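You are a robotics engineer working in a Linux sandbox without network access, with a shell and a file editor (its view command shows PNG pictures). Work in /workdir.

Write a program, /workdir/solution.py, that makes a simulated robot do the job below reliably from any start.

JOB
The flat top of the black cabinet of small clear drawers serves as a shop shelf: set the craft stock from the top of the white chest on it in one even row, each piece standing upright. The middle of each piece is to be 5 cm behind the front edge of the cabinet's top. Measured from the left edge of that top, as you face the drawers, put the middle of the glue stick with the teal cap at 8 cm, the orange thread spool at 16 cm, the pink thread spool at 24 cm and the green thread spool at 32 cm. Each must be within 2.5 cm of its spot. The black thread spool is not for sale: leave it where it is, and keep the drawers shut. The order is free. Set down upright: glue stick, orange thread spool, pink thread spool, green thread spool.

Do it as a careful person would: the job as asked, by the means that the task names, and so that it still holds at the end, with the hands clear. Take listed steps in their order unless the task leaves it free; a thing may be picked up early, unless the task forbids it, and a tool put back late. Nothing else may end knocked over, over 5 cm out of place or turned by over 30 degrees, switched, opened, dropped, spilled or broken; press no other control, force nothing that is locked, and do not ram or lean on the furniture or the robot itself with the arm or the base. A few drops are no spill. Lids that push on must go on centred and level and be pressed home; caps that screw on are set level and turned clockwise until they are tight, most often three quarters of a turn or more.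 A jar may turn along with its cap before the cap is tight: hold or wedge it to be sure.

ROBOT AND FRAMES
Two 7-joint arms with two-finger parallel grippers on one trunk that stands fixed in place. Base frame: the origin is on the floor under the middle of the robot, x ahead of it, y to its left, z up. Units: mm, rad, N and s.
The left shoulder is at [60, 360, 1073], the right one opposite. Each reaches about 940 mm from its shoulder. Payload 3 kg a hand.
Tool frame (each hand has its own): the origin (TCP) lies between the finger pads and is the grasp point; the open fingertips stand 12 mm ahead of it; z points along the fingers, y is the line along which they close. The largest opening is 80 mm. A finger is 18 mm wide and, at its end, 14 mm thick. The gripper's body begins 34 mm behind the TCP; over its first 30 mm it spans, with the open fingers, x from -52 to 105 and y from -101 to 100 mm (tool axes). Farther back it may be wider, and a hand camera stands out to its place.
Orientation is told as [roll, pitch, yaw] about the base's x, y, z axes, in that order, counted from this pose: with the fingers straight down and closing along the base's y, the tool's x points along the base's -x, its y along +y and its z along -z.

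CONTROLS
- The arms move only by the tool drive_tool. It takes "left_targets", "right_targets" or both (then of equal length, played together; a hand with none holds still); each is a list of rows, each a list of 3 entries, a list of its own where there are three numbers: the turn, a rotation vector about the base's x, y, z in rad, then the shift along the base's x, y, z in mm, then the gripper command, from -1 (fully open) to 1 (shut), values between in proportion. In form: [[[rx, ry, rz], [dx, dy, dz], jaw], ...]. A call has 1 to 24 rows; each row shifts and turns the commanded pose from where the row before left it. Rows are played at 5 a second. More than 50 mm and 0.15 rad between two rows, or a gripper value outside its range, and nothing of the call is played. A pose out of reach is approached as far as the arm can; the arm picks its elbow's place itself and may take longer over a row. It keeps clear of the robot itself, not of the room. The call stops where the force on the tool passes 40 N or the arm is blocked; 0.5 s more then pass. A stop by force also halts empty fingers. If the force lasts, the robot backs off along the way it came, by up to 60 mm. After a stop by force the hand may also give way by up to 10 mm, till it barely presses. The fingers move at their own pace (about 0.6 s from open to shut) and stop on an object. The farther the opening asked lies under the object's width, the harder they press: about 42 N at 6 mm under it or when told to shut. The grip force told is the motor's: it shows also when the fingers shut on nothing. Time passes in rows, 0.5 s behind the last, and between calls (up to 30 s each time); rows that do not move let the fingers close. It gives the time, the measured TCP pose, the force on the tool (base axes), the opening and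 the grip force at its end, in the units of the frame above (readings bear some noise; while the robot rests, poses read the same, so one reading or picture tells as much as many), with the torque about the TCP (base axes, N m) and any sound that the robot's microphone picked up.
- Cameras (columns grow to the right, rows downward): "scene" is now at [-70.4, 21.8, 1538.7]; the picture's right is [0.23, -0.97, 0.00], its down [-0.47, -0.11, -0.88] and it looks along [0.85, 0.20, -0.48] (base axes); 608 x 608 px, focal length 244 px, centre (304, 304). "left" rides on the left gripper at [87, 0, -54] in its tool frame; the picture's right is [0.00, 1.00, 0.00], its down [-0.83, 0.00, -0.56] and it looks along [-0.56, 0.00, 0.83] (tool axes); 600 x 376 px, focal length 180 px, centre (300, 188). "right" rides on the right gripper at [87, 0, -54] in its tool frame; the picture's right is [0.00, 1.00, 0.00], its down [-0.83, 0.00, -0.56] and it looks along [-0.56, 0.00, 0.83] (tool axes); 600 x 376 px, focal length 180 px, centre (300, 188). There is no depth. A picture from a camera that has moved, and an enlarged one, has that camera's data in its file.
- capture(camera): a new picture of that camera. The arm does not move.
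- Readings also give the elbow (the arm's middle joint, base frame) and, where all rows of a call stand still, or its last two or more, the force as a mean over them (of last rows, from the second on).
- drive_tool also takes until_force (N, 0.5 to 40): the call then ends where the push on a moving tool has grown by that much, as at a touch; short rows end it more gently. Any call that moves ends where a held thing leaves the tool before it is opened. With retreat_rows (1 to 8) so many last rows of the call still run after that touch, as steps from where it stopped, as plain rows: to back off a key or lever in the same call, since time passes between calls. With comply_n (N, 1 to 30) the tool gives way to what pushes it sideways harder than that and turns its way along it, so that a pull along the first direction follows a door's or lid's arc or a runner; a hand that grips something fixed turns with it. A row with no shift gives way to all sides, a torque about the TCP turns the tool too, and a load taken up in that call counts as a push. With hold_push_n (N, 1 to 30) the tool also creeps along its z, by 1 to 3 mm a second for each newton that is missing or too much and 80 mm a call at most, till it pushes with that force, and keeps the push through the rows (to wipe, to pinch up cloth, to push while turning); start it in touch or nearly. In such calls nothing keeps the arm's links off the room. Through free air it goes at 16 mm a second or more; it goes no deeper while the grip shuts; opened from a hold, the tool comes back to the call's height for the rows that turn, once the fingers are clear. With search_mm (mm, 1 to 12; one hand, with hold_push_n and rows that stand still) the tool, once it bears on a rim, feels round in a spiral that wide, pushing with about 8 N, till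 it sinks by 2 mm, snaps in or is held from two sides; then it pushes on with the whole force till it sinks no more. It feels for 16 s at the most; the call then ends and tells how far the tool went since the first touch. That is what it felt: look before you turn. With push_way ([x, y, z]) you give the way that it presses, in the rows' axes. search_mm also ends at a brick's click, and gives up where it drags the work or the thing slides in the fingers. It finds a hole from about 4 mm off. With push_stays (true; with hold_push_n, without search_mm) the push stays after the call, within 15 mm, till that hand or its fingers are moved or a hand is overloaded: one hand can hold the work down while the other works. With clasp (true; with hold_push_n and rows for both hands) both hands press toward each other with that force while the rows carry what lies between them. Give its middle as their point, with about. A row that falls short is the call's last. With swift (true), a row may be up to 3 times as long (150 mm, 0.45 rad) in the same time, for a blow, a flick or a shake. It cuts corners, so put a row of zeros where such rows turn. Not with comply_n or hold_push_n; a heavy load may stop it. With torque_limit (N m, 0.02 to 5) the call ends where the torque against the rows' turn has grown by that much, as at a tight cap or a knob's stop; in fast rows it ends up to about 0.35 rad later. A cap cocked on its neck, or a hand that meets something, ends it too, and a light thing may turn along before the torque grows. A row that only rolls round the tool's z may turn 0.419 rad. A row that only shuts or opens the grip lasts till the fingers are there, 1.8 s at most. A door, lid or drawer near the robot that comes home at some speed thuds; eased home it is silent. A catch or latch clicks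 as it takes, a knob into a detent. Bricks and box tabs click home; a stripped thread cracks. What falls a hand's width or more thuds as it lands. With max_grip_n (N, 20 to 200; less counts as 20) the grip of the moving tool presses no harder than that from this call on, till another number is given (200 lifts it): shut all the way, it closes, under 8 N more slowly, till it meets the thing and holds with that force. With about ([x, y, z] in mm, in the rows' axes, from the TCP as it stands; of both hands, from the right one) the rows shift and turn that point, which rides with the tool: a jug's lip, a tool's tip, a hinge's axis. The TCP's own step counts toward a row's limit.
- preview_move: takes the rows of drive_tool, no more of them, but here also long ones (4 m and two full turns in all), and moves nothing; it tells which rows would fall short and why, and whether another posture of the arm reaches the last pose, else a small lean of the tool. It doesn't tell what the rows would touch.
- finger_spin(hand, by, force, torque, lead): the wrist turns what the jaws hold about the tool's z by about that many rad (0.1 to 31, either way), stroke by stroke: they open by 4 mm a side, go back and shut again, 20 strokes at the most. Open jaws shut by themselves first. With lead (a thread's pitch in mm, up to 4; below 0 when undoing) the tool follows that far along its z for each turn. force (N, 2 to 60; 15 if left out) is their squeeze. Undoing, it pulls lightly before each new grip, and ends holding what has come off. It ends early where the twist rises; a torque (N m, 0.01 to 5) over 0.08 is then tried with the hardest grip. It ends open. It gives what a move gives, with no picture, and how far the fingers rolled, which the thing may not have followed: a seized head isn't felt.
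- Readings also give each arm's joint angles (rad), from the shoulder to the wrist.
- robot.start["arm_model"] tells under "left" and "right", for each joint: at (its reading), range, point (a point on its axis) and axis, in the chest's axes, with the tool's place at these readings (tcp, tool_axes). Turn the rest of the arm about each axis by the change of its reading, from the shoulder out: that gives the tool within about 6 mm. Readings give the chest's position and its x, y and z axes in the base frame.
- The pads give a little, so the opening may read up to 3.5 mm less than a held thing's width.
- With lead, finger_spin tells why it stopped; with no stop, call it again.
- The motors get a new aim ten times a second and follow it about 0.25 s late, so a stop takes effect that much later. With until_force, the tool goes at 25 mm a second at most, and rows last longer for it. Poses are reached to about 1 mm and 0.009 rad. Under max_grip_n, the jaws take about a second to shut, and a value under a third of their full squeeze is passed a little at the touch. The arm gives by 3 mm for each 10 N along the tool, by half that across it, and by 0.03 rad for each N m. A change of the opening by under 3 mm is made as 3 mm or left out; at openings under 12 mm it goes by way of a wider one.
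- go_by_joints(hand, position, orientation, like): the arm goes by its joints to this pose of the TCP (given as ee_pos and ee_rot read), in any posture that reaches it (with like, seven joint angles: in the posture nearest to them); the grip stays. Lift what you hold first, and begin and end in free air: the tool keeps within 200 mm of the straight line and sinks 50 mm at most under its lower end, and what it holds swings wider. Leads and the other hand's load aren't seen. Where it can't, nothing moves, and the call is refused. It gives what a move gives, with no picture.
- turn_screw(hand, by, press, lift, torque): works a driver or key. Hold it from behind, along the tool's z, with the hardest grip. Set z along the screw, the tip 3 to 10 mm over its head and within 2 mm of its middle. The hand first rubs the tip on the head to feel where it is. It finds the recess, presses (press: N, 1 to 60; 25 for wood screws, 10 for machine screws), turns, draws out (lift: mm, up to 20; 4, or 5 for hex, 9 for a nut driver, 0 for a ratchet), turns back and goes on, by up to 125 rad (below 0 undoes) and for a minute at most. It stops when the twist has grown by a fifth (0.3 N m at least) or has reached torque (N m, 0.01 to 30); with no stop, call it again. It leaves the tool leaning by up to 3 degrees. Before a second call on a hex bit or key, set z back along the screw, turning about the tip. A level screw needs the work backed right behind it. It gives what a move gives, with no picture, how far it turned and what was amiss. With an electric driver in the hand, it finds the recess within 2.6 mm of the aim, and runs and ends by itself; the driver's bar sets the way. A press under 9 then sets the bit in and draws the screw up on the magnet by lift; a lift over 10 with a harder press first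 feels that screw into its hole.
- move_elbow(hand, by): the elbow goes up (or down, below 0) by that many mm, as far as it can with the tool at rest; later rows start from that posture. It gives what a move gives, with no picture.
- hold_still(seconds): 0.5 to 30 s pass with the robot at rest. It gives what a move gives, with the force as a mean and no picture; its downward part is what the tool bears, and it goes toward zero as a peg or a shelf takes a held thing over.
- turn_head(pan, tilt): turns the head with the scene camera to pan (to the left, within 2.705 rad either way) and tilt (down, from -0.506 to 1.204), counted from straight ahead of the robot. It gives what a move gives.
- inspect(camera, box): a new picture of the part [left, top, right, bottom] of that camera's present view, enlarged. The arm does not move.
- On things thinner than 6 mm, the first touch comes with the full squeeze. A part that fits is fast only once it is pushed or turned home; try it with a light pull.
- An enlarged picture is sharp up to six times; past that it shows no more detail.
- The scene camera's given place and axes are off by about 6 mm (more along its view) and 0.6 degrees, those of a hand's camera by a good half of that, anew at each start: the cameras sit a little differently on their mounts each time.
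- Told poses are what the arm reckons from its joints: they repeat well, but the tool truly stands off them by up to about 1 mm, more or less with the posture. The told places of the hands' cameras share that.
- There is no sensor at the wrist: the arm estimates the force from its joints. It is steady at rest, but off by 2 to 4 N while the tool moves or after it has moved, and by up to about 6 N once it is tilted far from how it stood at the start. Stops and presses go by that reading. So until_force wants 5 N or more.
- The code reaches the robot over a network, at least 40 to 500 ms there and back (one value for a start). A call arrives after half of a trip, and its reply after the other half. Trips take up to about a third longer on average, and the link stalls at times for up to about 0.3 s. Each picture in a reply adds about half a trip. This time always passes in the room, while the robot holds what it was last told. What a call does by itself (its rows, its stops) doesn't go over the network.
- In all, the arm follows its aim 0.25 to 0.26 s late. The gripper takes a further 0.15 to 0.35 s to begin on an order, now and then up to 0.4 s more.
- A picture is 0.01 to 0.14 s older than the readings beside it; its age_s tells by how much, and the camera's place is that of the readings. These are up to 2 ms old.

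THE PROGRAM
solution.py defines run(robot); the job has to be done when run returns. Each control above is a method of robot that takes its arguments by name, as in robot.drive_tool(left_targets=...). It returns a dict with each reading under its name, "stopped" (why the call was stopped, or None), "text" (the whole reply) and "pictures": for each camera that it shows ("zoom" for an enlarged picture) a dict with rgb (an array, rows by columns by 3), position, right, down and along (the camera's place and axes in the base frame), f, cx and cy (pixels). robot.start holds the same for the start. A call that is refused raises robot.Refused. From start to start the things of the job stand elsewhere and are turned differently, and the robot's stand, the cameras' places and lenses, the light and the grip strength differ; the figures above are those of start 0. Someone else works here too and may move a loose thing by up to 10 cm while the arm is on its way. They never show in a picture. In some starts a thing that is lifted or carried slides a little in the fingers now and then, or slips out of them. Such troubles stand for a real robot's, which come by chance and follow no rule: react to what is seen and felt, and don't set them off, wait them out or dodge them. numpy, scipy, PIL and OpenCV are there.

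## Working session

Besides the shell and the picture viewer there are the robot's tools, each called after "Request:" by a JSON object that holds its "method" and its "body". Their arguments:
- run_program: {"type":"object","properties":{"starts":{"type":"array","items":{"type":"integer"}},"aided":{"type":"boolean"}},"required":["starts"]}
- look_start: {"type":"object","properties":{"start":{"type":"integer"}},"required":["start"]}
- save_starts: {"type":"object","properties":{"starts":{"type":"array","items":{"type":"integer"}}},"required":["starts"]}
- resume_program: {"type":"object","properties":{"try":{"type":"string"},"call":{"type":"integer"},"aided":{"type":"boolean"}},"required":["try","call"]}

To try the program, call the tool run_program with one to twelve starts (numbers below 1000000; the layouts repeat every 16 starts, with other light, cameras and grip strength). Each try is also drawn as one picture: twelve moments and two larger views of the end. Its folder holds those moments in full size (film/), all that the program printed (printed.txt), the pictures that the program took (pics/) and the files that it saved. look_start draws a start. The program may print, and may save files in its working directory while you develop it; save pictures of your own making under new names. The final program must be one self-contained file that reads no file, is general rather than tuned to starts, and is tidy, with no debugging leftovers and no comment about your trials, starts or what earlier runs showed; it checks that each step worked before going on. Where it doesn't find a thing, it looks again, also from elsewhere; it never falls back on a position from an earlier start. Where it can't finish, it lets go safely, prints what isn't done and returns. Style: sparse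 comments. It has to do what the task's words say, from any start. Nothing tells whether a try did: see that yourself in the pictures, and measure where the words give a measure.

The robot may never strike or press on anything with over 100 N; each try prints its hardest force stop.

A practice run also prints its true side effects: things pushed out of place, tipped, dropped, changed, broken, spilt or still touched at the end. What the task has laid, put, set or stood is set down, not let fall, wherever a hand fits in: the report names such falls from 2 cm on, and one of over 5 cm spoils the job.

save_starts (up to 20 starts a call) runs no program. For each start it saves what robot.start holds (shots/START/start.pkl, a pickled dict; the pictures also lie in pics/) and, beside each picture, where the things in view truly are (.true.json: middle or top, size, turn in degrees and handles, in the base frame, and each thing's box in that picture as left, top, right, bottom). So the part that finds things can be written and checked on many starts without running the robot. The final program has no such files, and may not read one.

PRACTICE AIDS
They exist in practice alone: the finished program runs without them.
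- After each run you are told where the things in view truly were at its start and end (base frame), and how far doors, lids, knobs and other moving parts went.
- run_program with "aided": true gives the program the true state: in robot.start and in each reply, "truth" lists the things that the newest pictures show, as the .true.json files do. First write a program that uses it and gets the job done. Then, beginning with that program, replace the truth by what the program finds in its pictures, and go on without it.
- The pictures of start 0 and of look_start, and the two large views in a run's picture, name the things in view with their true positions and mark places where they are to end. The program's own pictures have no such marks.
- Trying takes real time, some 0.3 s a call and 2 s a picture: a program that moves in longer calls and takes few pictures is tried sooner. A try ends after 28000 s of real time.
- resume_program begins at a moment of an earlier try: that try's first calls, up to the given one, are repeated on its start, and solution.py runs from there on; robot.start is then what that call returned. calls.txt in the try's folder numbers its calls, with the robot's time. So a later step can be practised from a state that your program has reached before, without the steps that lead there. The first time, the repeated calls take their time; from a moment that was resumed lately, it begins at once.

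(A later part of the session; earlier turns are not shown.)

```bash
cd /workdir; cat dev/parts/5_job.py
```

```text
# ---------------------------------------------------------------- the job

class Changed(Trouble):
    """Something is not where the plan took it to be, but it is known where it is now."""


class Job:
    MOST_STEPS, MOST_TRIES = 60, 9

    def __init__(self, robot):
        self.robot, self.hand = robot, Hand(robot)
        self.cabinet = self.eye = self.planner = self.posture = None
        self.pieces, self.goals = {}, {}
        self.held = None  # the piece in the hand, in the tool's frame
        self.goal = self.place = None  # where it is to go, and the way there
        self.trail = []  # waypoints that lead back into the open
        self.tries, self.doubts = Counter(), Counter()
        self.surveyed = False

    # -- getting to know the scene

    def park_right_hand(self):
        step = (np.array([400, -330, 1350]) - self.robot.start["right_ee_pos"]) / 14
        row = [[0, 0, 0], step.tolist(), -1]
        self.hand.readings = self.robot.drive_tool(right_targets=[row] * 14)

    def spot_cabinet(self):
        for pan in (None, 0.25, 0.6, -0.1):
            if pan is not None:
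                self.robot.turn_head(pan=pan, tilt=0.5)
            picture = self.robot.capture(camera="scene")["pictures"]["scene"]
            cabinet, merit = find_cabinet(View(picture))
            if merit > 0.35:
                return cabinet
        raise Trouble("the cabinet was not found")

    def measure_cabinet(self, views, spread):
        cabinet, merit = fit_cabinet(views, self.cabinet, spread)
        if merit < 0.2:
            raise Trouble("the hand's camera could not measure the cabinet")
        self.cabinet.corner, self.cabinet.yaw = cabinet.corner, cabinet.yaw

    def prepare(self):
        self.park_right_hand()
        cabinet = self.cabinet = self.spot_cabinet()
        self.eye = Eye(self.hand, cabinet)
        self.hand.go(cabinet.pose(-290, -200, 190, -20, 180))
        self.eye.calibrate()
        overview = self.eye.view(np.vstack([cabinet.body(), cabinet.chest()]))
        self.measure_cabinet([overview], 12)
        self.eye.white = colour_cast(overview, cabinet)
        self.hand.go(cabinet.pose(-270, -180, 130, 0, 90), cabinet.aloft())
        self.posture = self.hand.joints
        self.hand.go(cabinet.home())
        planner = Planner(Arm(self.robot.start), cabinet, self.hand.joints)
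        chest, top = self.chest_views(), self.top_views([-200])
        self.measure_cabinet([overview, *chest, *top], 4)
        self.planner = planner
        self.goals = {name: Piece(name, cabinet.spot(name)) for name in ROW}
        self.survey(chest, top)

    def straighten_arm(self):
        """The joints drift from round to round. This brings them back, and ends at home."""
        if np.abs(self.hand.joints - self.planner.home_joints).max() > 0.6:
            self.hand.go(self.cabinet.aloft())
            self.hand.swing(self.cabinet.aloft(), self.posture)
            self.hand.go(self.cabinet.home())

    def unflip_wrist(self):
        """A flipped wrist runs into its limit. Once it is straight, it can swing back."""
        hand, planner, pieces = self.hand, self.planner, self.pieces.values()
        while hand.joints[5] < 0:
            pose = hand.pose + [*-30 * level(hand.pose[4]), 10, 0]
            if pose[3] > 90 or planner.hand_room(pose[None], pieces, OPENING)[0] < Planner.ROOMY:
                return
            hand.go(pose)
        if planner.swing_room(hand.joints, self.posture, pieces) > Planner.ROOMY:
            hand.swing(self.cabinet.aloft(), self.posture)

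    def views_from(self, poses, area):
        views = []
        for pose in poses:
            self.hand.go(pose)
            views.append(self.eye.view(self.cabinet.to_base(box_corners(*area))))
        self.hand.go(self.cabinet.home())
        return views

    def chest_views(self):
        ledge = ([-CHEST_LEDGE, -CABINET_WIDTH - CHEST_SIDE, -CABINET_HEIGHT],
                 [0, CHEST_SIDE, 70 - CABINET_HEIGHT])
        return self.views_from([self.cabinet.pose(-190, y, -60, 24) for y in (-60, -340)], ledge)

    def top_views(self, sideways, beyond=0):
        top = ([0, -CABINET_WIDTH - beyond, -3 * beyond], [CABINET_DEPTH, beyond, 90])
        return self.views_from([self.cabinet.pose(-90, y, 130, 55) for y in sideways], top)

    def survey(self, chest=None, top=None):
        """Finds all pieces afresh, from home."""
        groups = [chest or self.chest_views(), top or self.top_views([-200])]
        self.pieces = {}
        if not self.collect(groups):
            self.collect([[view] for view in groups[0] + self.top_views([-5, -430], CHEST_SIDE)])
        if BLACK in self.pieces and self.pieces[BLACK].upright:
            self.goals[BLACK] = self.pieces[BLACK]
        self.surveyed = True

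    def collect(self, groups):
        """Searches groups of views for the missing pieces. Tells whether it found them all."""
        wanted = [name for name in SHAPES if not (self.held and self.held.name == name)]
        for name in wanted:
            if name not in self.pieces:
                matches = [search(views, name, self.cabinet, self.others(name)) for views in groups]
                best = max(filter(None, matches), key=lambda match: match.merit, default=None)
                if best:
                    self.pieces[name] = best.piece
        return len(self.pieces) == len(wanted)

    def others(self, name):
        return [piece for piece in self.pieces.values() if piece.name != name]

    def look(self, way):
        """Checks the piece in the hand and those near the end of a way against a new picture."""
        view, target, carries = self.eye.view(), way.held.name, self.cabinet.carries
        if self.held:
            self.check_hold(view, way.held)
        nearby = [piece for piece in self.pieces.values()
                  if carries(piece.middle) == carries(way.pose)
                  and np.linalg.norm(piece.middle - way.pose[:3]) < 200
                  and unit(view.origin - piece.middle)[2] > 0.58]  # flat views tell too little
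        for piece in sorted(nearby, key=lambda piece: view.project(piece.middle)[1]):
            match, pair = fit_resting([view], piece), (target, piece.name)
            if piece.name == target and match.share > SURE:
                self.pieces[target] = match.piece
                if match.piece.distance(piece) > 9:
                    raise Changed(f"the {target} has shifted")
            elif piece.name == target or match.possible > 400 and match.share < LIKELY:
                # Glare can fool one view every time, so the surveys have the last word.
                self.doubts[pair] += 1
                if self.doubts[pair] <= 2:
                    raise Trouble(f"the {piece.name} is not where it was")
            view.block(piece.skin())

    def check_hold(self, view, held):
        if not self.hand.gripping:
            raise Trouble(f"the {held.name} left the fingers")
        seen = self.eye.in_hand(view, held)
        if not seen and self.cabinet.carries(self.goal.middle):
            self.goal = None
            raise Changed(f"the {held.name} sits askew in the fingers")
        if seen and (angle_between(seen.axis, held.axis) > held.shape.lean
                     or np.linalg.norm(seen.middle - held.middle) > 8):
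            self.held = seen
            raise Changed(f"the {held.name} slid in the fingers")
        view.block(held.to_base(self.hand.position, self.hand.axes).skin())

    # -- moving pieces

    def misplaced(self):
        return [name for name, goal in self.goals.items() if name in self.pieces
                and self.pieces[name].distance(goal) > ROW_TOLERANCE]

    def open_jobs(self):
        return [(self.pieces[name], self.goals[name], self.others(name))
                for name in sorted(self.misplaced(), key=lambda name: self.tries[name] // 3)
                if self.tries[name] < self.MOST_TRIES]

    def next_move(self):
        jobs, moves = self.open_jobs(), []
        for job in jobs:
            moves += filter(None, [self.planner.move(*job)])
            if moves and moves[-1].room >= Planner.ENOUGH and moves[-1].merit > 8:
                return moves[-1]
        if moves:
            return max(moves, key=lambda move: move.merit)
        return next(filter(None, (self.planner.detour(*job) for job in jobs)), None)

    def rake(self):
        """Rolls a piece that can't be taken away from the drawers. Tells whether there was one."""
        hand = self.hand
        way = next(filter(None, (self.planner.rake(piece, others)
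                                 for piece, _, others in self.open_jobs())), None)
        if way:
            self.set_out(way)
            self.trail = [way.far]
            hand.go(way.far, way.pose)
            hand.feel_down(way.pose[2] - 30)
            self.trail = []
            stroke = np.linspace(hand.pose, self.cabinet.drawn_back(hand.pose, 60), 13)[1:]
            hand.play(stroke, hold_push_n=5, push_way=[0, 0, -1])
            self.retreat()
            hand.set_opening(OPENING)
        return way is not None

    def set_out(self, way):
        self.tries[way.held.name] += 1
        self.straighten_arm()
        self.hand.set_opening(way.opening)
        self.hand.go(way.home)

    def take(self, way):
        hand, name = self.hand, way.held.name
        self.set_out(way)
        for stop in ("far", "empty", "pose"):
            hand.go(getattr(way, stop), step=Hand.SLOW if stop == "pose" else None)
            self.trail = [way.empty, way.far] if stop == "pose" else [way.far]
            before = self.pieces[name]
            self.look(way)
            way.shift(self.pieces[name].middle - before.middle)
        if stride(hand.pose, way.pose) > 2:
            hand.go(way.pose, step=Hand.SLOW)
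        hand.set_opening(0)
        if not hand.gripping:
            raise Trouble(f"the fingers missed the {name}")
        self.held = way.held
        del self.pieces[name]
        on_cabinet = self.cabinet.carries(way.pose)
        if on_cabinet or way.askew:
            self.trail = [way.loaded, way.far]
            hand.go(way.loaded, step=Hand.SLOW)
        if on_cabinet:
            hand.go(way.far)
        self.trail = []

    def plan_place(self):
        """A new way for the piece as it sits in the hand: to its goal, or else to the chest."""
        others = self.others(self.held.name)
        for goal in filter(None, (self.goal, *self.planner.stages(self.held.name, others,
                                                                  self.hand.position))):
            way = self.planner.place(self.held, goal, others)
            if way:
                self.goal, self.place = goal, way
                return
        name = self.held.name
        self.lay_down()
        raise Trouble(f"the {name} had to be laid down")

    def lay_down(self):
        """Lowers the held piece onto a free part of the chest, however it sits in the hand."""
        hand, name = self.hand, self.held.name
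        stage = next(self.planner.stages(name, self.others(name), hand.position))
        hand.go(self.cabinet.home(), np.array([*stage.foot + 120 * UP, 20, 0]))
        hand.feel_down(self.cabinet.base)
        hand.set_opening(OPENING)
        self.held = None

    def put(self):
        if self.place is None:
            self.plan_place()
        hand, way, name = self.hand, self.place, self.held.name
        routes = self.planner.routes(hand.pose, hand.joints, way, self.others(name))
        in_reach = (route for route in routes[:12] if hand.reaches(*route, way.pose))
        hand.go(*next(in_reach, routes[0]))
        self.look(way)
        self.trail = [way.loaded, way.far]
        hand.go(way.loaded)
        self.look(way)
        self.touch_down(way)
        self.look(way)
        hand.set_opening(hand.width + 7)
        hand.set_opening(way.opening)
        self.held, self.pieces[name], self.trail = None, self.goal, [way.empty, way.far]
        hand.go(way.empty, step=Hand.SLOW)
        self.look(way)
        self.retreat()

    def touch_down(self, way):
        """Lowers the piece till it rests. A touch well above its place is tried again."""
        hand, height = self.hand, way.pose[2]
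        touched = hand.feel_down(height - 30)
        if touched and hand.gripping and hand.position[2] > height + 4:
            touched = hand.feel_down(height - 30)
        if not touched:
            raise Trouble(f"the {way.held.name} did not touch down")
        # The hand gives way after a touch, which can leave the piece hanging.
        sink = 1.5 + np.clip(hand.position[2] - height, 0, 4)
        hand.go(shifted(hand.pose, -sink * UP), step=3)

    def retreat(self):
        """Back along the trail, and on to home unless a piece is still to be set down."""
        hand, cabinet, trail = self.hand, self.cabinet, self.trail
        if self.held and not hand.gripping:
            self.held, self.surveyed = None, False
        if not self.held and hand.opening == 0:
            hand.set_opening(OPENING)
        self.trail = []
        hand.go(*trail[:-1], step=Hand.SLOW)
        hand.go(*trail[-1:])
        if not (self.held and self.surveyed):
            if hand.flipped:
                self.unflip_wrist()
            hand.go(shifted(hand.pose, max(cabinet.base + 140 - hand.position[2], 0) * UP))
            hand.raise_elbow()
            hand.go(cabinet.drawn_back(hand.pose), cabinet.home())

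    def work(self):
        """One step at a time, each planned from what was last seen."""
        settled, astray = True, False
        for _ in range(self.MOST_STEPS):
            try:
                if astray:
                    self.retreat()
                    astray = False
                if not self.surveyed:
                    self.survey()
                    settled = True
                if not self.held:
                    move = self.next_move()
                    if not move:
                        if settled and not self.rake():
                            return
                        self.surveyed = False
                        continue
                    self.goal, self.place = move.goal, move.place
                    settled = False
                    self.take(move.pick)
                settled = False
                self.put()
            except Trouble as trouble:
                print(trouble)
                astray, self.place = True, None
                self.surveyed &= isinstance(trouble, Changed)

    def let_go(self):
        """Sets down what is still held, and withdraws."""
        self.retreat()
        if self.held:
            self.lay_down()
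            self.retreat()

    def report(self):
        for name in ROW:
            if self.held and self.held.name == name:
                print(f"Not done: the {name} could not be set down.")
            elif name not in self.pieces:
                print(f"Not done: the {name} was not found.")
        for name in self.misplaced():
            print(f"Not done: the {name} is not standing in its place.")


def run(robot):
    job = Job(robot)
    for step in (job.prepare, job.work, job.let_go):
        try:
            step()
        except (Trouble, robot.Refused) as trouble:
            print(f"Stopped: {trouble}")
            if not job.planner:
                break
    job.report()
```

```bash
cd /workdir; cat dev/parts/4_motion.py; cat dev/t13.py; cat dev/debug.py; ls runs/039 runs/039/*67*
```

```text
# ---------------------------------------------------------------- the hand and its camera

class Hand:
    """The left hand: drives it through poses and keeps its newest readings."""
    FAST, CARRYING, SLOW = 30.0, 20.0, 12.0  # mm a row

    def __init__(self, robot):
        self.robot, self.readings, self.opening = robot, robot.start, 80.0

    @property
    def position(self):
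        return np.array(self.readings["left_ee_pos"])

    @property
    def axes(self):
        return Rotation.from_euler("xyz", self.readings["left_ee_rot"]).as_matrix() @ FINGERS_DOWN

    @property
    def pose(self):
        _, y, z = self.axes.T
        heading = (np.degrees(np.arctan2(y[0], -y[1])) + 90) % 360 - 90
        tilt = np.degrees(np.arctan2(z @ level(heading), -z[2]))
        return np.array([*self.position, tilt, heading])

    @property
    def joints(self):
        return np.array(self.readings["left_joint angles"])

    @property
    def flipped(self):
        return abs(self.joints[4]) > np.pi / 2 and self.joints[5] < -0.3

    @property
    def width(self):
        return self.readings["left_grip_width"]

    @property
    def gripping(self):
        return self.opening == 0 and self.width > 8

    def rows(self, poses):
        position, axes, rows = self.position, self.axes, []
        for pose in poses:
            turn = Rotation.from_matrix(tool_axes(pose) @ axes.T).as_rotvec()
            rows.append([turn.tolist(), (pose[:3] - position).tolist(), 1 - self.opening / 40])
            position, axes = pose[:3], tool_axes(pose)
        return rows

    def reaches(self, *waypoints):
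        stops = [self.pose, *waypoints]
        poses = [pose for here, there in zip(stops, stops[1:])
                 for pose in np.linspace(here, there, int(stride(here, there) / 120) + 2)[1:]]
        reply = self.robot.preview_move(left_targets=self.rows(poses[:24]))
        return "left hand would fall short" not in reply

    def play(self, poses, **options):
        """One row to each pose. Gives the reason of a stop, or None."""
        for part in np.array_split(poses, (len(poses) + 23) // 24):
            self.readings = self.robot.drive_tool(left_targets=self.rows(part), **options)
            if self.readings["stopped"] or stride(self.pose, part[-1]) > 15:
                return self.readings["stopped"] or "out of reach"
        return None

    def go(self, *waypoints, step=None):
        """Through the waypoints, slowing at each of them."""
        step = step or (self.CARRYING if self.gripping else self.FAST)
        poses = []
        for here, there in zip([self.pose, *waypoints], waypoints):
            share = np.linspace(0, 1, int(np.ceil(1.3 * stride(here, there) / step)) + 1)[1:]
            share -= 0.3 * np.sin(2 * np.pi * share) / (2 * np.pi)
            poses += list(here + np.outer(share, there - here))
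        stopped = poses and self.play(np.array(poses))
        if stopped:
            raise Trouble(f"the hand stopped on its way: {stopped}")

    def feel_down(self, height):
        """Sinks to a height at most, till it touches something. Tells whether it did."""
        depth = self.position[2] - height
        drops = np.linspace(0, depth, max(int(depth / 2), 1) + 1)[1:]
        poses = shifted(np.tile(self.pose, (len(drops), 1)), -np.outer(drops, UP))
        return self.play(poses, until_force=6) is not None

    def raise_elbow(self):
        """The elbow drifts sideways as the hand turns. This brings it back to the top."""
        if abs(self.joints[2]) > 0.35:
            self.readings = self.robot.move_elbow(hand="left", by=200)

    def swing(self, pose, joints):
        """Goes by the joints to a pose, in the posture nearest to the given one."""
        orientation = Rotation.from_matrix(tool_axes(pose) @ FINGERS_DOWN).as_euler("xyz")
        try:
            self.readings = self.robot.go_by_joints(hand="left", position=pose[:3].tolist(),
                                                    orientation=orientation.tolist(),
                                                    like=joints.tolist())
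        except self.robot.Refused as reason:
            raise Trouble(f"the arm could not change its posture: {reason}") from reason

    def set_opening(self, opening):
        if opening != self.opening:
            self.opening = opening
            still = [[0, 0, 0], [0, 0, 0], 1 - opening / 40]
            self.readings = self.robot.drive_tool(left_targets=[still] * 3)


class Eye:
    """The left hand's camera."""

    def __init__(self, hand, cabinet):
        self.hand, self.cabinet = hand, cabinet
        self.mount, self.white = None, 1.0

    def picture(self, area=None):
        """The whole picture, or an enlarged one of the part that shows some points."""
        robot = self.hand.robot
        picture = robot.capture(camera="left")["pictures"]["left"]
        if area is None:
            return picture
        pixels, size = View(picture).project(area)[0], picture["rgb"].shape[1::-1]
        box = np.clip([pixels.min(0) - 10, pixels.max(0) + 10], 0, size).astype(int)
        return robot.inspect(camera="left", box=box.ravel().tolist())["pictures"]["zoom"]

    def calibrate(self):
        view, hand = View(self.picture()), self.hand
        told = (view.origin - hand.position) @ hand.axes
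        mount, merit = fit_mount(view, hand.axes, hand.width, told)
        self.mount = mount if merit > 0.5 and np.linalg.norm(mount - told) < 14 else told

    def view(self, area=None):
        view, hand = View(self.picture(area), self.white), self.hand
        view.origin = hand.position + hand.axes @ self.mount
        gap = hand.width / 2
        pad = box_corners([-9, gap, -6], [9, gap + 12, 11])
        finger = np.vstack([box_corners([-10, gap + 8, -6], [10, gap + 16, -6]),
                            box_corners([-10, gap + 16, -34], [10, gap + 32, -34])])
        palm = box_corners([-22, -102, -60], [22, 102, -34])
        for part in (palm, pad, finger, pad * [1, -1, 1], finger * [1, -1, 1]):
            view.block(hand.position + part @ hand.axes.T)
        view.mark_furniture(self.cabinet)
        return view

    def in_hand(self, view, held):
        """Fits the held piece, which can slide along the pads and turn between them, or
        gives None."""
        position, axes = self.hand.position, self.hand.axes
        shifts = np.array([12 * UP, 7 * level(self.hand.pose[4]), 1.2 * axes[:, 1]])
        turn = np.radians(1.25 * held.shape.lean) * axes[:, 1]
        match = fit_piece([view], held.to_base(position, axes), shifts, turn,
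                          position + axes @ PADS, stiffness=48)
        return match.piece.to_tool(position, axes) if match.share > LIKELY else None
exec(open('/workdir/dev/lib.py').read())
from multiprocessing import Pool
CAM=np.array([[0,1,0],[-0.83,0,-0.56],[-0.56,0,0.83]]); CAM=unit(CAM)
def eye_for(f,cab,white=1.0):
    p=load(f); A=np.array([p['right'],p['down'],p['along']]).T@CAM
    h=FakeHand(dict(pos=p['position']-A@[87,0,-54],axes=A,width=80.,pose=[0]*5)); e=Eye(h,cab); e.mount=np.array([87,0,-54.]); e.white=white
    e.picture=lambda area=None: p; return e
def first_views(run):
    Z=sorted(glob.glob(f'{run}/pics/*_zoom.png'))[:4]; c=LAY[start_of(run)%16][0]; cab=Cabinet(np.array([c[0]-80,c[1]+200,1120.]),0.)
    V=[eye_for(f,cab).view() for f in Z]; cab=fit_cabinet(V,cab,4)[0]; w=colour_cast(V[0],cab)
    return cab,[eye_for(f,cab,w).view() for f in Z]
def one(run):
    cab,V=first_views(run); out=run.split('/')[-1]
    taken=[]
    for n in SHAPES:
        ms=[search(g,n,cab,taken) for g in (V[1:3],V[:1],V[:3])]
        if n==BLACK or not all(ms) or max(m.piece.distance(ms[0].piece) for m in ms)>10:
            out+=f' | {n[:3]} '+' '.join(f'{m.share:.2f}{np.round(cab.to_local(m.piece.middle)[:2]).astype(int)}{"" if m.piece.upright else "!"}' if m else 'none' for m in ms)
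        best=next(filter(None,ms),None)
        if best and n!=BLACK: taken.append(best.piece)
    return out
if __name__=='__main__':
    runs=[r for b in sys.argv[1:] for r in sorted(glob.glob(f'/workdir/runs/{b}_start*'))]
    print('\n'.join(Pool(2).map(one,runs,chunksize=1)))


import builtins, json, time
np.set_printoptions(precision=1, suppress=True, linewidth=200)
_log=[]
def dbg(*a):
    with open('dbg.txt','a') as f: builtins.print(*a,file=f)
def print(*a):
    dbg('!!',*a); builtins.print(*[str(x)[:90] for x in a])
def _things(r):
    t=r.get('truth')
    if isinstance(t,dict): t=t.get('things',t)
    return [x for x in (t or []) if x['name'] in('thread spool','glue stick')]
def _wrap(cls,name,after,before=None):
    f=getattr(cls,name)
    def g(self,*a,**k):
        if before: before(self,*a,**k)
        r=None
        try:
            r=f(self,*a,**k); return r
        finally: after(self,r,*a,**k)
    setattr(cls,name,g)
def _fmt(p): return f"{p.name[:3]} {p.middle} {np.round(p.axis*100)}"
_last={}
class _Spy:
    def __init__(s,r): s._r=r
    def __getattr__(s,n):
        f=getattr(s._r,n)
        if n=='preview_move':
            def h(**k):
                r=f(**k); _last['pv']=r['text']; return r
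            return h
        if n not in('capture','inspect'): return f
        def g(**k):
            r=f(**k); _last['r']=r; _last['n']=_last.get('n',-1)+1; return r
        return g
_run=run
def run(robot): _run(_Spy(robot))
def _view(self,r,area=None):
    h=self.hand; _log.append(dict(n=_last['n'],pose=h.pose.tolist(),pos=h.position.tolist(),axes=h.axes.tolist(),width=h.width,mount=self.mount.tolist(),white=np.broadcast_to(self.white,3).tolist(),corner=self.cabinet.corner.tolist(),yaw=self.cabinet.yaw,truth=_things(_last['r']),clock=h.readings['clock']))
    json.dump(_log,open('log.json','w'))
_wrap(Eye,'view',_view)
def _look(self,r,way):
    h=self.hand; n=way.held.name; T=_things(_last['r']); s=''
    p=self.held.to_base(h.position,h.axes) if self.held else self.pieces.get(n)
    if T and p:
        t=min(T,key=lambda t:np.linalg.norm(t['centre']-p.middle)); s=f"true {t['centre']} tilt {t['tilt']} intool {(t['centre']-h.position)@h.axes}"
    if self.held: s=f"held ang {angle_between(self.held.axis,way.held.axis):.0f} "+s
    dbg(f"  look#{len(_log)-1} t{h.readings['clock']:.0f}",h.pose.round(),f"w{h.width}",_fmt(p) if p else None,s)
_wrap(Job,'look',_look)
_wrap(Job,'survey',lambda self,r,*a,**k: dbg('survey',*[_fmt(p)+' |' for p in self.pieces.values()]))
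_wrap(Job,'measure_cabinet',lambda self,r,*a,**k: dbg('cabinet',self.cabinet.corner,round(self.cabinet.yaw,1),'mount',self.eye.mount))
_wrap(Job,'next_move',lambda self,m: dbg('move',*( (m.goal.name,f'room {m.pick.room:.0f} {m.place.room:.0f}',m.pick.pose,m.place.pose) if m else ('none',)),f"t{self.hand.readings['clock']:.0f}"))
_wrap(Job,'touch_down',lambda self,r,way: dbg('  touch',self.hand.position-way.pose[:3],self.hand.readings['left_contact_force'],'stop',_last['z']-way.pose[2],_last['f']))
_wrap(Hand,'feel_down',lambda self,r,h: _last.update(z=self.position[2],f=self.readings['left_contact_force']))
def _play(self,r,poses,**k):
    if r and not k: dbg('  STOP',r,self.pose,self.width,self.joints)
    elif self.opening==0 and self.readings['left_gripper_force']<15: dbg('  weak grip',self.readings['left_gripper_force'],self.width,self.pose)
_wrap(Hand,'play',_play)

_go=Hand.go
def go(self,*w,step=None):
    arm=_last.get('arm'); q=self.joints[None]; here=self.pose
    if arm:
        for there in w:
            n=int(stride(here,there)/25)+1
            for k in range(1,n+1): q,_,e=arm.track(q,(here+(there-here)*k/n)[None])
            here=there
    _go(self,*w,step=step)
    if arm and np.abs(q[0]-self.joints).max()>0.25: dbg('  joints differ',q[0],self.joints,self.pose)
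Hand.go=go
_wrap(Arm,'__init__',lambda self,r,*a: _last.update(arm=self))
_wrap(Planner,'routes',lambda self,r,start,*a: dbg('  route',len(r),*[self.cabinet.to_local(p[:3]).round() for p in r[0]]))
_wrap(Hand,'reaches',lambda self,r,*a: r or dbg('  VETO',_last['pv']))
_wrap(Hand,'swing',lambda self,r,p,j: dbg('  RESET',_last['q'],self.joints,self.pose),lambda self,p,j: _last.update(q=self.joints))
_wrap(Planner,'swing_room',lambda self,r,*a: dbg('  swing room',r))
_wrap(Job,'retreat',lambda self,r: self.hand.readings['left_elbow'][1]-self.cabinet.corner[1]>20 and dbg('  ELBOW',self.hand.joints,self.hand.readings['left_elbow']))ls: cannot access 'runs/039': No such file or directory
ls: cannot access 'runs/039/*67*': No such file or directory
```

```bash
cd /workdir; cat dev/parts/3_plan.py; cat dev/lib.py; cat dev/brief.sh
```

```text
# ---------------------------------------------------------------- planning

FAR = 3000.0
# Space to keep out of, in the cabinet's frame, as rows of low and high corner.
FURNITURE = np.array([
    [[-8, -CABINET_WIDTH, -FAR], [FAR, 0, -20]],  # drawers with their pulls
    [[0, -CABINET_WIDTH, -FAR], [FAR, 0, 0]],
    [[-CHEST_LEDGE - 10, -FAR, -FAR], [FAR, FAR, -CABINET_HEIGHT]],
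    [[-FAR, CHEST_SIDE + 35, -FAR], [FAR, FAR, FAR]],  # side wall
    [[CABINET_DEPTH, -FAR, -FAR], [FAR, FAR, FAR]],  # back wall
    [[-FAR, CHEST_SIDE - 15, -FAR], [-400, FAR, -170]],  # window sill
    [[-FAR, -FAR, -FAR], [FAR, -CABINET_WIDTH - CHEST_SIDE - 50, -190]],  # table and its load
    [[-50, -FAR, 370], [FAR, FAR, FAR]],  # wall shelf
    [[100, -FAR, 200], [FAR, FAR, FAR]],  # its brackets
])


def hand_boxes(opening):
    gap = opening / 2
    return np.array([
        [[-22, -102, -65], [22, 102, -34]], [[-32, -104, -108], [32, 104, -60]],
        [[-35, -100, -137], [35, 92, -108]], [[-52, -17, -80], [-25, 17, -44]],
        [[30, -8, -95], [80, 8, -62]], [[78, -14, -80], [96, 14, -48]],
        [[90, -14, -76], [108, 14, -60]],
        [[-9, gap, -8], [9, gap + 14, 12]], [[-9, -gap - 14, -8], [9, -gap, 12]],
        [[-11, gap, -34], [11, gap + 26, -8]], [[-11, -gap - 26, -34], [11, -gap, -8]]], float)


def box_edges(boxes):
    """The corners of boxes, and points along their edges in y."""
    return np.array([[x, y, z] for low, high in boxes for x in (low[0], high[0])
                     for z in (low[2], high[2])
                     for y in np.linspace(low[1], high[1], 2 + int((high[1] - low[1]) / 40))])


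def box_distance(points, boxes):
    """Signed distance from the nearest box to each point."""
    best = np.full(points.shape[:-1], np.inf, np.float32)
    x, y, z = np.moveaxis(points.astype(np.float32), -1, 0)
    for low, high in boxes.astype(np.float32):
        a, b, c = (np.maximum(l - v, v - h) for v, l, h in zip((x, y, z), low, high))
        outside = np.sqrt(np.maximum(a, 0) ** 2 + np.maximum(b, 0) ** 2 + np.maximum(c, 0) ** 2)
        best = np.minimum(best, outside + np.minimum(np.maximum(np.maximum(a, b), c), 0))
    return best


def distance_from(pieces, points):
    gaps = [np.linalg.norm(points[..., None, :] - piece.core(), axis=-1).min(-1)
            - piece.shape.radius for piece in pieces]
    return np.min([np.full(points.shape[:-1], FAR), *gaps], 0)


class Arm:
    """Kinematics of the left arm for many postures at once, its links as spheres."""

    def __init__(self, start):
        model, axes = start["arm_model"]["left"], np.array(start["chest axes"])
        origin = np.array(start["chest position"])
        self.zero, self.range = np.array(model["at"]), np.array(model["range"])
        self.points = origin + np.array(model["point"]) @ axes
        self.axes = unit(np.array(model["axis"]) @ axes)
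        self.tcp = origin + np.array(model["tcp"]) @ axes
        self.tool = (np.array(model["tool_axes"]) @ axes).T
        elbow, wrist = self.points[3], self.points[4]
        back, side = self.axes[4], -self.axes[5]
        self.spheres = [(3, elbow + s * self.axes[3], 62) for s in (-45, 45)]
        self.spheres += [(4, wrist + b * back + s * side, r) for b, s, r in (
            (330, 0, 62), (260, 0, 60), (195, 30, 58), (135, 72, 44), (70, 85, 44), (0, 75, 58),
            (0, 0, 54))]
        self.spheres += [(5, self.tcp - d * self.tool[:, 2], 50) for d in (150, 195, 240)]
        self.radii = np.array([r for _, _, r in self.spheres])

    def forward(self, q):
        """TCP, tool axes, Jacobian (in m and rad) and the spheres' centres."""
        turn, shift = np.tile(np.eye(3), (len(q), 1, 1)), np.zeros((len(q), 3))
        links, points, axes = [], [], []
        for i, (point, axis) in enumerate(zip(self.points, self.axes)):
            points.append(turn @ point + shift)
            axes.append(turn @ axis)
            turn = turn @ Rotation.from_rotvec(np.outer(q[:, i] - self.zero[i], axis)).as_matrix()
            shift = points[-1] - turn @ point
            links.append((turn, shift))
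        tcp, points, axes = turn @ self.tcp + shift, np.stack(points, 1), np.stack(axes, 1)
        jacobian = np.concatenate([np.cross(axes, tcp[:, None] - points) / 1000, axes], 2)
        centres = np.stack([links[i][0] @ c + links[i][1] for i, c, _ in self.spheres], 1)
        return tcp, turn @ self.tool, jacobian.transpose(0, 2, 1), centres

    def track(self, q, poses):
        """One step to nearby poses with the least joint motion, as the controller makes it.
        Gives the joints, the spheres, and how far the posture is from a limit (1 will do)."""
        want = tool_axes(poses)
        for last in (False, False, False, True):
            tcp, axes, jacobian, centres = self.forward(q)
            twist = 0.5 * np.cross(axes, want, axis=1).sum(2)
            error = np.concatenate([(poses[:, :3] - tcp) / 1000, twist], 1)
            if not last:
                square = jacobian @ jacobian.transpose(0, 2, 1) + 1e-5 * np.eye(6)
                step = np.einsum("nji,nj->ni", jacobian,
                                 np.linalg.solve(square, error[..., None])[..., 0])
                q = q + step / np.maximum(1, np.abs(step).max(1, keepdims=True) / 0.4)
        to_limit = np.minimum(q - self.range[:, 0], self.range[:, 1] - q).min(1)
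        ease = np.minimum(to_limit / 0.25, np.linalg.svd(jacobian, compute_uv=False)[:, -1] / 0.025)
        return q, centres, np.where(np.abs(error).max(1) < 0.002, ease, 0)


def stride(a, b):
    """Length of the way between poses in mm, a degree counting as 4 mm."""
    d = np.abs(b - a)
    return np.maximum(np.linalg.norm(d[..., :3], axis=-1), 4 * np.hypot(d[..., 3], d[..., 4]))


@dataclass
class Way:
    """Waypoints from home to where a piece is taken or set down. The last one before that
    pose is `loaded` with the piece in the hand and `empty` without."""
    home: np.ndarray
    far: np.ndarray
    loaded: np.ndarray
    pose: np.ndarray
    empty: np.ndarray
    held: Piece  # in the tool's frame
    opening: float
    merit: float
    askew: bool
    room: float = 0.0

    @property
    def kind(self):
        return tuple(np.round(self.held.axis, 2) + 0.0)

    def shift(self, by):
        self.loaded, self.pose, self.empty = shifted([self.loaded, self.pose, self.empty], by)


@dataclass
class Move:
    pick: Way
    place: Way
    goal: Piece

    @property
    def room(self):
        return min(self.pick.room, self.place.room)

    @property
    def merit(self):
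        return (min(self.room, 12) + self.pick.merit / 2 + self.place.merit
                - abs(self.place.pose[3] - self.goal.shape.tilt) / 4)


class Planner:
    ROOMY, ENOUGH, LEAST = 18.0, 9.0, 4.0  # clearances in mm
    TILTS = np.arange(-45, 81, 5.0)

    def __init__(self, arm, cabinet, home_joints):
        self.arm, self.cabinet, self.home_joints = arm, cabinet, home_joints

    def way_to(self, pose, held, merit, askew=False):
        cabinet = self.cabinet
        if cabinet.carries(pose):
            loaded, empty = shifted(pose, 16 * UP), shifted(pose, -60 * tool_axes(pose)[:, 2])
            far = shifted(loaded, -(cabinet.to_local(pose[:3])[0] + 75) * cabinet.axes[0])
        else:
            loaded, empty, far = (shifted(pose, rise * UP) for rise in (25, 60, 120))
            if askew:
                loaded = cabinet.drawn_back(shifted(pose, 3 * UP), 45)
        opening = WIDE_OPENING if askew or abs(held.axis[1]) > 0.5 else OPENING
        merit -= abs(pose[4] - heading_of(pose[:3] - self.arm.points[0])) / 25
        return Way(cabinet.home_for(pose), far, loaded, pose, empty, held, opening, merit, askew)

    def hand_room(self, poses, others, opening):
        boxes, axes = hand_boxes(opening), tool_axes(poses)
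        edges = poses[:, None, :3] + box_edges(boxes) @ axes.transpose(0, 2, 1)
        # The surfaces' heights are known better than anything else: count them as roomier.
        room = box_distance(self.cabinet.to_local(edges) + 3 * UP, FURNITURE).min(1)
        for piece in others:
            near = np.linalg.norm(poses[:, :3] - piece.middle, axis=1) < 230
            if near.any():
                skin = (piece.skin() - poses[near, None, :3]) @ axes[near]
                room[near] = np.minimum(room[near], box_distance(skin, boxes).min(1))
        return room

    def arm_room(self, centres, others):
        room = np.minimum(box_distance(self.cabinet.to_local(centres), FURNITURE),
                          distance_from(others, centres))
        return (room - self.arm.radii).min(1) - 10

    def path_room(self, paths, joints, others, opening, held=None):
        """Least clearance along each path. One that takes the arm near its limits counts as
        too tight, but as better than a collision. A straight wrist may flip, so it counts as
        rather tight."""
        q, room = np.tile(joints, (len(paths), 1)), np.full(len(paths), self.ROOMY)
        stops = paths.transpose(1, 0, 2)
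        for here, there in zip(stops, stops[1:]):
            n = int(stride(here, there).max() / 25) + 1
            for k in range(1, n + 1):
                live = room >= (0 if held else self.LEAST)
                if not live.any():
                    return room
                poses = (here + (there - here) * k / n)[live]
                q[live], centres, ease = self.arm.track(q[live], poses)
                rooms = [room[live], self.hand_room(poses, others, opening),
                         self.arm_room(centres, others),
                         np.maximum(self.ENOUGH + 20 * (ease - 1), self.LEAST - 1),
                         np.maximum(60 * q[live, 5], 6 + 10 * np.clip(q[live, 5], -0.1, 0.1))]
                if held:
                    core = poses[:, None, :3] + held.core() @ tool_axes(poses).transpose(0, 2, 1)
                    lifted = self.cabinet.to_local(core) + 12 * UP  # it may rest on a top
                    rooms += [distance_from(others, core).min(1) - held.shape.radius,
                              box_distance(lifted, FURNITURE[1:]).min(1)]
                room[live] = np.min(rooms, 0)
        return room

    def swing_room(self, joints, goal, others):
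        """Least clearance while the joints turn evenly from one posture to another."""
        tcp, axes, _, centres = self.arm.forward(np.linspace(joints, goal, 25))
        edges = tcp[:, None] + box_edges(hand_boxes(WIDE_OPENING)) @ axes.transpose(0, 2, 1)
        return min(box_distance(self.cabinet.to_local(edges), FURNITURE).min(),
                   distance_from(others, edges).min(), self.arm_room(centres, others).min())

    def routes(self, start, joints, way, others):
        """Lists of waypoints that carry a piece toward a way's end. The first ones keep low
        over the chest and go up or down close to the cabinet, far from the chest's edge."""
        cabinet, carries = self.cabinet, self.cabinet.carries
        lowest = max(pose[2] - CABINET_HEIGHT * carries(pose) for pose in (start, way.pose))

        def leg(pose, over_chest, at_cabinet, back, turn):
            if not carries(pose):
                pose = shifted(pose, (lowest + over_chest - pose[2]) * UP)
                return [pose, cabinet.drawn_back(pose, 2 * back)]
            pose = cabinet.drawn_back(pose, back)
            return [pose, np.array([*pose[:2], lowest + at_cabinet, pose[3], pose[4] + turn])]

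        if carries(start) and carries(way.pose):
            routes = [[way.far] * 4]
        else:
            sizes = [(low, high, back, turn) for high in (25, 60, 120, 180, 240)
                     for back in (0, 25, 50) for low in (25, 60, 120) if low <= high
                     for turn in (25, 0)]
            routes = [leg(start, *size) + leg(way.far, *size)[::-1] for size in sizes]
        routes.append([leg(start, 120, 0, 0, 0)[0], cabinet.home_for(start), way.home, way.far])
        paths = np.array([[start, *route, way.loaded, way.pose] for route in routes])
        room = self.path_room(paths, joints, others, 30, way.held)
        order = np.argsort(-np.minimum(room.round(), self.ENOUGH), kind="stable")
        return [routes[i] for i in order if room[i] >= self.LEAST - 1] or routes[-1:]

    def clearest(self, ways, others):
        """The best of the ways for each kind of hold."""
        best = {}
        for opening in {way.opening for way in ways}:
            group = [way for way in ways if way.opening == opening]
            room = self.hand_room(np.array([way.pose for way in group]), others, opening)
            group = [way for way, r in zip(group, room) if r >= self.LEAST]
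            if not group:
                continue
            paths = np.array([[self.cabinet.home(), way.home, way.far, way.loaded, way.pose]
                              + [way.empty] * int(self.cabinet.carries(way.pose)) for way in group])
            for way, room in zip(group, self.path_room(paths, self.home_joints, others, opening)):
                way.room, rival = room, best.get(way.kind)
                beaten = rival and rival.room + rival.merit > room + way.merit
                if room >= self.LEAST and not beaten:
                    best[way.kind] = way
        return best

    def turns(self, piece):
        """The hand's tilts and headings that are worth trying on a piece."""
        if piece.lying:
            headings = [h for h in heading_of(piece.axis) + np.arange(-180, 361, 90)
                        if -50 <= h <= 230]
        elif self.cabinet.carries(piece.middle):
            headings = np.arange(-30, 46, 7.5)
        else:
            headings = np.arange(-45, 226, 15.0)
        return np.array([[0, 0, 0, tilt, heading] for tilt in self.TILTS for heading in headings])

    def picks(self, piece, along=0.0, swing=0.0):
        """Ways to take a piece by its sides or, if it is short and lying, by its ends. At need
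        the pads take it farther along, or askew, so that it swings round as they close."""
        ways, shape = [], piece.shape
        grip = shape.grip if piece.axis[2] > -0.5 else shape.height / 2
        swung = piece.turned(swing, piece.at(grip + along))
        for pose in self.turns(swung):
            axes = tool_axes(pose)
            if abs(axes[:, 1] @ swung.axis) < 0.5:
                point = swung.at(grip + along)
            elif shape is SPOOL and abs(swing) < 20:
                point = swung.middle + along * level(pose[4]) / 2
            else:
                continue
            pose[:3] = point + 3 * UP * piece.lying - axes @ PADS
            way = self.way_to(pose, swung.to_tool(pose[:3], axes),
                              -abs(along) / 8 - abs(swing) / 5, swing != 0)
            skin = (np.vstack([piece.skin(), swung.skin()]) - pose[:3]) @ axes
            if box_distance(skin, hand_boxes(way.opening)).min() > self.LEAST:
                ways.append(way)
        return ways

    def makeshift_picks(self, piece, others):
        """Ways to get a lying piece out of a tight place. One that is caught against the
        cabinet swings the rest of the way round as it is drawn back."""
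        shape, ways = piece.shape, []
        for height, most in shape.makeshift:
            for swing in range(-most, most + 1, 15):
                swung = piece.turned(swing, piece.at(height))
                if not swing or all(swung.gap(other) > 2 for other in others):
                    ways += self.picks(piece, height - shape.grip, swing)
        return ways

    def rake(self, piece, others):
        """A way to bring the shut fingers over a piece that lies close to the drawers, as far
        behind it as there is room, or None."""
        ways, cabinet = [], self.cabinet
        if not piece.lying or not -110 < cabinet.to_local(piece.middle)[0] < 0:
            return None
        for share, behind, tilt, heading in product((0.2, 0.5, 0.8), range(0, 22, 3), (45, 52, 60),
                                                    (0, 15, 30)):
            tip = piece.at(share * piece.shape.height) + 22 * UP + behind * cabinet.axes[0]
            pose = np.array([*tip, tilt, heading])
            pose[:3] -= tool_axes(pose) @ FINGERTIP
            ways.append(self.way_to(pose, piece.to_tool(pose[:3], tool_axes(pose)),
                                    behind - 10 * abs(share - 0.5)))
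            ways[-1].opening = NARROW_OPENING
        ways = self.clearest(ways, others).values()
        return max(ways, default=None, key=lambda way: way.room + way.merit)

    def places(self, held, goal, lean):
        """Ways to set a held piece down, leaning by so many degrees at most."""
        poses, ways = self.turns(goal), []
        askew = angle_between(tool_axes(poses) @ held.axis, goal.axis)
        for pose, angle in zip(poses[askew <= lean], askew[askew <= lean]):
            turned = held.to_base(np.zeros(3), tool_axes(pose))
            pose[:3] = *(goal.foot - turned.foot)[:2], goal.lowest - turned.lowest
            ways.append(self.way_to(pose, held, -angle / 2))
        return ways

    def place(self, held, goal, others):
        ways = self.clearest(self.places(held, goal, held.shape.lean), others)
        return next(iter(ways.values()), None)

    def move(self, piece, goal, others, picks=None):
        """The best way to bring a piece to a goal, or None."""
        picks = picks or self.picks(piece)
        lean = 1 if abs(piece.axis[2] - goal.axis[2]) < 0.5 else piece.shape.lean
        holds = {way.kind: way.held for way in picks}
        places = self.clearest([way for held in holds.values()
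                                for way in self.places(held, goal, lean)], others)
        picks = self.clearest([way for way in picks if way.kind in places], others)
        moves = [Move(pick, places[kind], goal) for kind, pick in picks.items()]
        return max(moves, default=None, key=lambda move: move.merit)

    def stages(self, name, others, near):
        """Free places in the middle of the chest: standing, lying, or else upside down."""
        points = self.cabinet.to_base([[x, y, -CABINET_HEIGHT] for x in (-200, -160)
                                       for y in range(-340, -39, 30)])
        for axis in (UP, *level(np.array([180.0, 135.0, 90.0])), -UP):
            free = []
            for point in points:
                stage = Piece.resting(name, point, axis)
                gap = min([120] + [stage.gap(other) for other in others])
                if gap > 35:
                    off = np.linalg.norm(point - near) + 2 * np.linalg.norm(point - points.mean(0))
                    free.append((off / 10 - gap, stage))
            yield from (stage for _, stage in sorted(free, key=lambda f: f[0])[:5:2])

    def detour(self, piece, goal, others):
        """A move to a place on the chest from which the goal is easier to reach, or None."""
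        picks = self.clearest(self.picks(piece), others)
        makeshift = piece.lying and not picks
        if makeshift:
            picks = self.clearest(self.makeshift_picks(piece, others), others)
        fallback = None
        for stage in self.stages(piece.name, others, piece.middle):
            if picks and stage.distance(piece) > 25 and (stage.lying or not makeshift):
                move = self.move(piece, stage, others, list(picks.values()))
                if move and self.move(stage, goal, others):
                    return move
                fallback = fallback or move
        return fallback
import sys,pickle,time; sys.path.insert(0,'/workdir/dev')
from data import *
for _f in sorted(glob.glob('/workdir/dev/parts/*.py')): exec(compile(open(_f).read(),_f,'exec'))
np.set_printoptions(precision=1,suppress=True,linewidth=200)
from lay import L as LAY, NAMES
def start_of(run): return int(run.split('start')[1])
def true_cab(l): c=l['cab']; return Cabinet(np.array([c[0]-80.,c[1]+200,1120]),0.)
def target(l,run):
    """true piece nearest to the hand's line"""
    t=min(l['truth'],key=lambda t:np.linalg.norm((np.array(t['centre'])-l['pos'])[:2]))
    n=NAMES[int(np.argmin([np.linalg.norm(np.array(t['centre'][:2])-p) for p in LAY[start_of(run)%16][1:]]))]
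    return Piece(n,np.array([*t['centre'][:2],820.]))
_off={}
def offset_of(r):
    if r not in _off:
        l=shots(r)[0]; _off[r]=fit_mount(View(load(l['file'])),np.array(l['axes']),l['width'],[87,0,-54])[0]
    return _off[r]
def view_of(l,r):
    A=np.array(l['axes']); v=View(load(l['file']),white_of(r)); v.origin=l['pos']+A@offset_of(r)
    for b in hand_boxes(l['width'])[[0,7,8]]: v.block(l['pos']+box_edges([b])@A.T)
    v.mark_furniture(true_cab(l))
    return v
def overlay(v,p,half=None,size=220):
    u,z=v.project(p.middle[None]); h=(half or p.shape.height*.75)*v.f/z[0]; s=size/(2*h); o=size/2-s*u[0]
    im=cv2.warpAffine(np.uint8(np.clip(v.rgb,0,255)),np.array([[s,0,o[0]],[0,s,o[1]]]),(size,size),flags=cv2.INTER_CUBIC)
    rings=[(p.shape.height,p.shape.radius),(0,p.shape.radius)]+[(hh,b[3]) for b in BANDS[p.name][:1] for hh in b[1:3]]+([(p.shape.height,3)] if p.shape is SPOOL else [(BANDS[p.name][1][1],13)])
    for k,(hh,rr) in enumerate(rings):
        for q in v.project(p.at(hh)+rr*ring(p))[0]*s+o: cv2.circle(im,(int(round(q[0])),int(round(q[1]))),1,[(255,255,0),(255,0,0),(0,255,255),(0,255,255),(255,255,0)][k],-1)
    return im
def sheet(ims,cols=8):
    ims=list(ims)+[ims[0]*0]*(-len(ims)%cols)
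    Image.fromarray(np.vstack([np.hstack(ims[i:i+cols]) for i in range(0,len(ims),cols)])).save('/workdir/dev/m.png')

def ring(p):
    a=unit(np.cross(p.axis,UP if p.lying else [1.,0,0])); return level(np.arange(0,360,15.))@[a,np.cross(p.axis,a),p.axis]

_wh={}
def white_of(r):
    if r not in _wh: l=shots(r)[0]; _wh[r]=colour_cast(View(load(l['file'])),true_cab(l))
    return _wh[r]

def setup(s):
    st=pickle.load(open(f'/workdir/shots/{s}/start.pkl','rb')); arm=Arm(st)
    c=LAY[s][0]; cab=Cabinet(np.array([c[0]-80,c[1]+200,1120.]),0.)
    q=np.array([st['left_joint angles']]); here=np.array([*st['left_ee_pos'],0,180.])
    for there in (cab.pose(-290,-200,190,-20,180),cab.pose(-270,-180,130,0,90),cab.aloft(),cab.home()):
        for k in range(1,21): q,_,e=arm.track(q,(here+(there-here)*k/20)[None])
        here=there
    P={n:Piece(n,np.array([*p,820.])) for n,p in zip(NAMES,LAY[s][1:])}
    P[BLACK]=Piece(BLACK,np.array([c[0]-297,c[1]-220,820.]))
    return Planner(arm,cab,q[0]),cab,P

# ---- logs of the debug layer
class FakeHand:
    def __init__(s,l): s.position=np.array(l['pos']); s.axes=np.array(l['axes']); s.width=l['width']; s.pose=np.array(l['pose'])
def logs(run):
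    L=json.load(open(f'/workdir/runs/{run}/log.json'))
    F=[f for f in sorted(glob.glob(f'/workdir/runs/{run}/pics/*.png'),key=lambda f:int(f.split('/')[-1].split('_')[0])) if '/000_' not in f]
    for k,l in enumerate(L): l['file']=F[l['n']] if l['n']<len(F) else None; l['run']=run; l['k']=k
    return [l for l in L if l['file']]
def eye_of(l):
    e=Eye(FakeHand(l),Cabinet(np.array(l['corner']),l['yaw'])); e.mount=np.array(l['mount']); e.white=np.array(l['white'])
    e.picture=lambda area=None: load(l['file']); return e
def cab_of(l): return Cabinet(np.array(l['corner']),l['yaw'])
#!/bin/bash
# brief.sh NNN [v] : events of a batch
for d in /workdir/runs/$1_start*; do echo "== $(basename $d)"; awk -v V=$2 '/^move/{m=$2; if(V&&$0!~/ (35|40|45|50|55|60)\. .* 11[0-9][0-9]\.[0-9 ] +(35|40|45|50|55|60)\./ || V&&$0~/ 8[34][0-9]\.[0-9 ] +-/)print substr($0,1,140)} /STOP|weak/{print m, substr($0,1,62), substr($0,index($0,"["),36)} /LIES/{k=$2 $3 $4 $5; if(!s[k]++)print} /joints differ|DROP|VETO|ELBOW/{print substr($0,1,130)} /^!!/{if($0!~/on purpose|stopped on its/)print substr($0,1,80)}' $d/dbg.txt | sed 's/  */ /g; s/ thread spool//; s/\.[0-9]* / /g; s/\.[0-9]*\]/]/g'; done
```

```bash
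cd /workdir; ls -d runs/039*; ls runs/039_start67 runs/039_start67/pics | head -80; cat runs/039_start67/printed.txt; head -60 runs/039_start67/calls.txt
```

```text
runs/039_start63
runs/039_start64
runs/039_start65
runs/039_start66
runs/039_start67
runs/039_start68
runs/039_start69
runs/039_start70
runs/039_start71
runs/039_start72
runs/039_start73
runs/039_start74
runs/039_start67:
calls.txt
film
film.png
pics
printed.txt
solution.py

runs/039_start67/pics:
000_left.json
000_left.png
000_right.json
000_right.png
000_scene.json
000_scene.png
002_scene.json
002_scene.png
004_left.json
004_left.png
005_left.json
005_left.png
006_zoom.json
006_zoom.png
013_left.json
013_left.png
014_zoom.json
014_zoom.png
017_left.json
017_left.png
018_zoom.json
018_zoom.png
021_left.json
021_left.png
022_zoom.json
022_zoom.png
027_left.json
027_left.png
028_zoom.json
028_zoom.png
030_left.json
030_left.png
031_zoom.json
031_zoom.png
038_left.json
038_left.png
041_left.json
041_left.png
043_left.json
043_left.png
050_left.json
050_left.png
052_left.json
052_left.png
056_left.json
056_left.png
061_left.json
061_left.png
073_left.json
073_left.png
076_left.json
076_left.png
078_left.json
078_left.png
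085_left.json
085_left.png
087_left.json
087_left.png
091_left.json
091_left.png
095_left.json
095_left.png
108_left.json
108_left.png
110_left.json
110_left.png
112_left.json
112_left.png
118_left.json
118_left.png
120_left.json
1 3.4 s drive_tool
2 3.5 s capture
3 6.9 s drive_tool
4 7.0 s capture
5 7.2 s capture
6 7.3 s inspect
7 11.5 s drive_tool
8 15.3 s drive_tool
9 16.9 s drive_tool
10 19.1 s drive_tool
11 19.1 s capture
12 19.4 s inspect
13 22.8 s drive_tool
14 22.9 s capture
15 23.0 s inspect
16 25.4 s drive_tool
17 27.0 s drive_tool
18 27.1 s capture
19 27.2 s inspect
20 28.9 s drive_tool
21 37.0 s drive_tool
22 37.1 s capture
23 37.2 s inspect
24 41.6 s drive_tool
25 41.7 s capture
26 41.8 s inspect
27 44.9 s drive_tool
28 48.6 s drive_tool
29 50.5 s drive_tool
30 53.7 s drive_tool
31 53.8 s capture
32 55.5 s drive_tool
33 55.6 s capture
34 57.9 s drive_tool
35 58.0 s capture
36 60.1 s drive_tool
37 60.6 s preview_move
38 64.2 s drive_tool
39 67.6 s drive_tool
40 67.7 s capture
41 70.0 s drive_tool
42 70.0 s capture
43 73.1 s drive_tool
44 73.9 s drive_tool
45 74.0 s capture
46 75.7 s drive_tool
47 77.2 s drive_tool
48 79.2 s drive_tool
49 79.3 s capture
50 80.2 s drive_tool
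51 81.6 s drive_tool
52 82.5 s move_elbow
53 85.5 s drive_tool
54 88.2 s drive_tool
55 90.1 s go_by_joints
56 91.6 s drive_tool
57 93.0 s drive_tool
58 95.8 s drive_tool
59 95.9 s capture
60 97.3 s drive_tool
```

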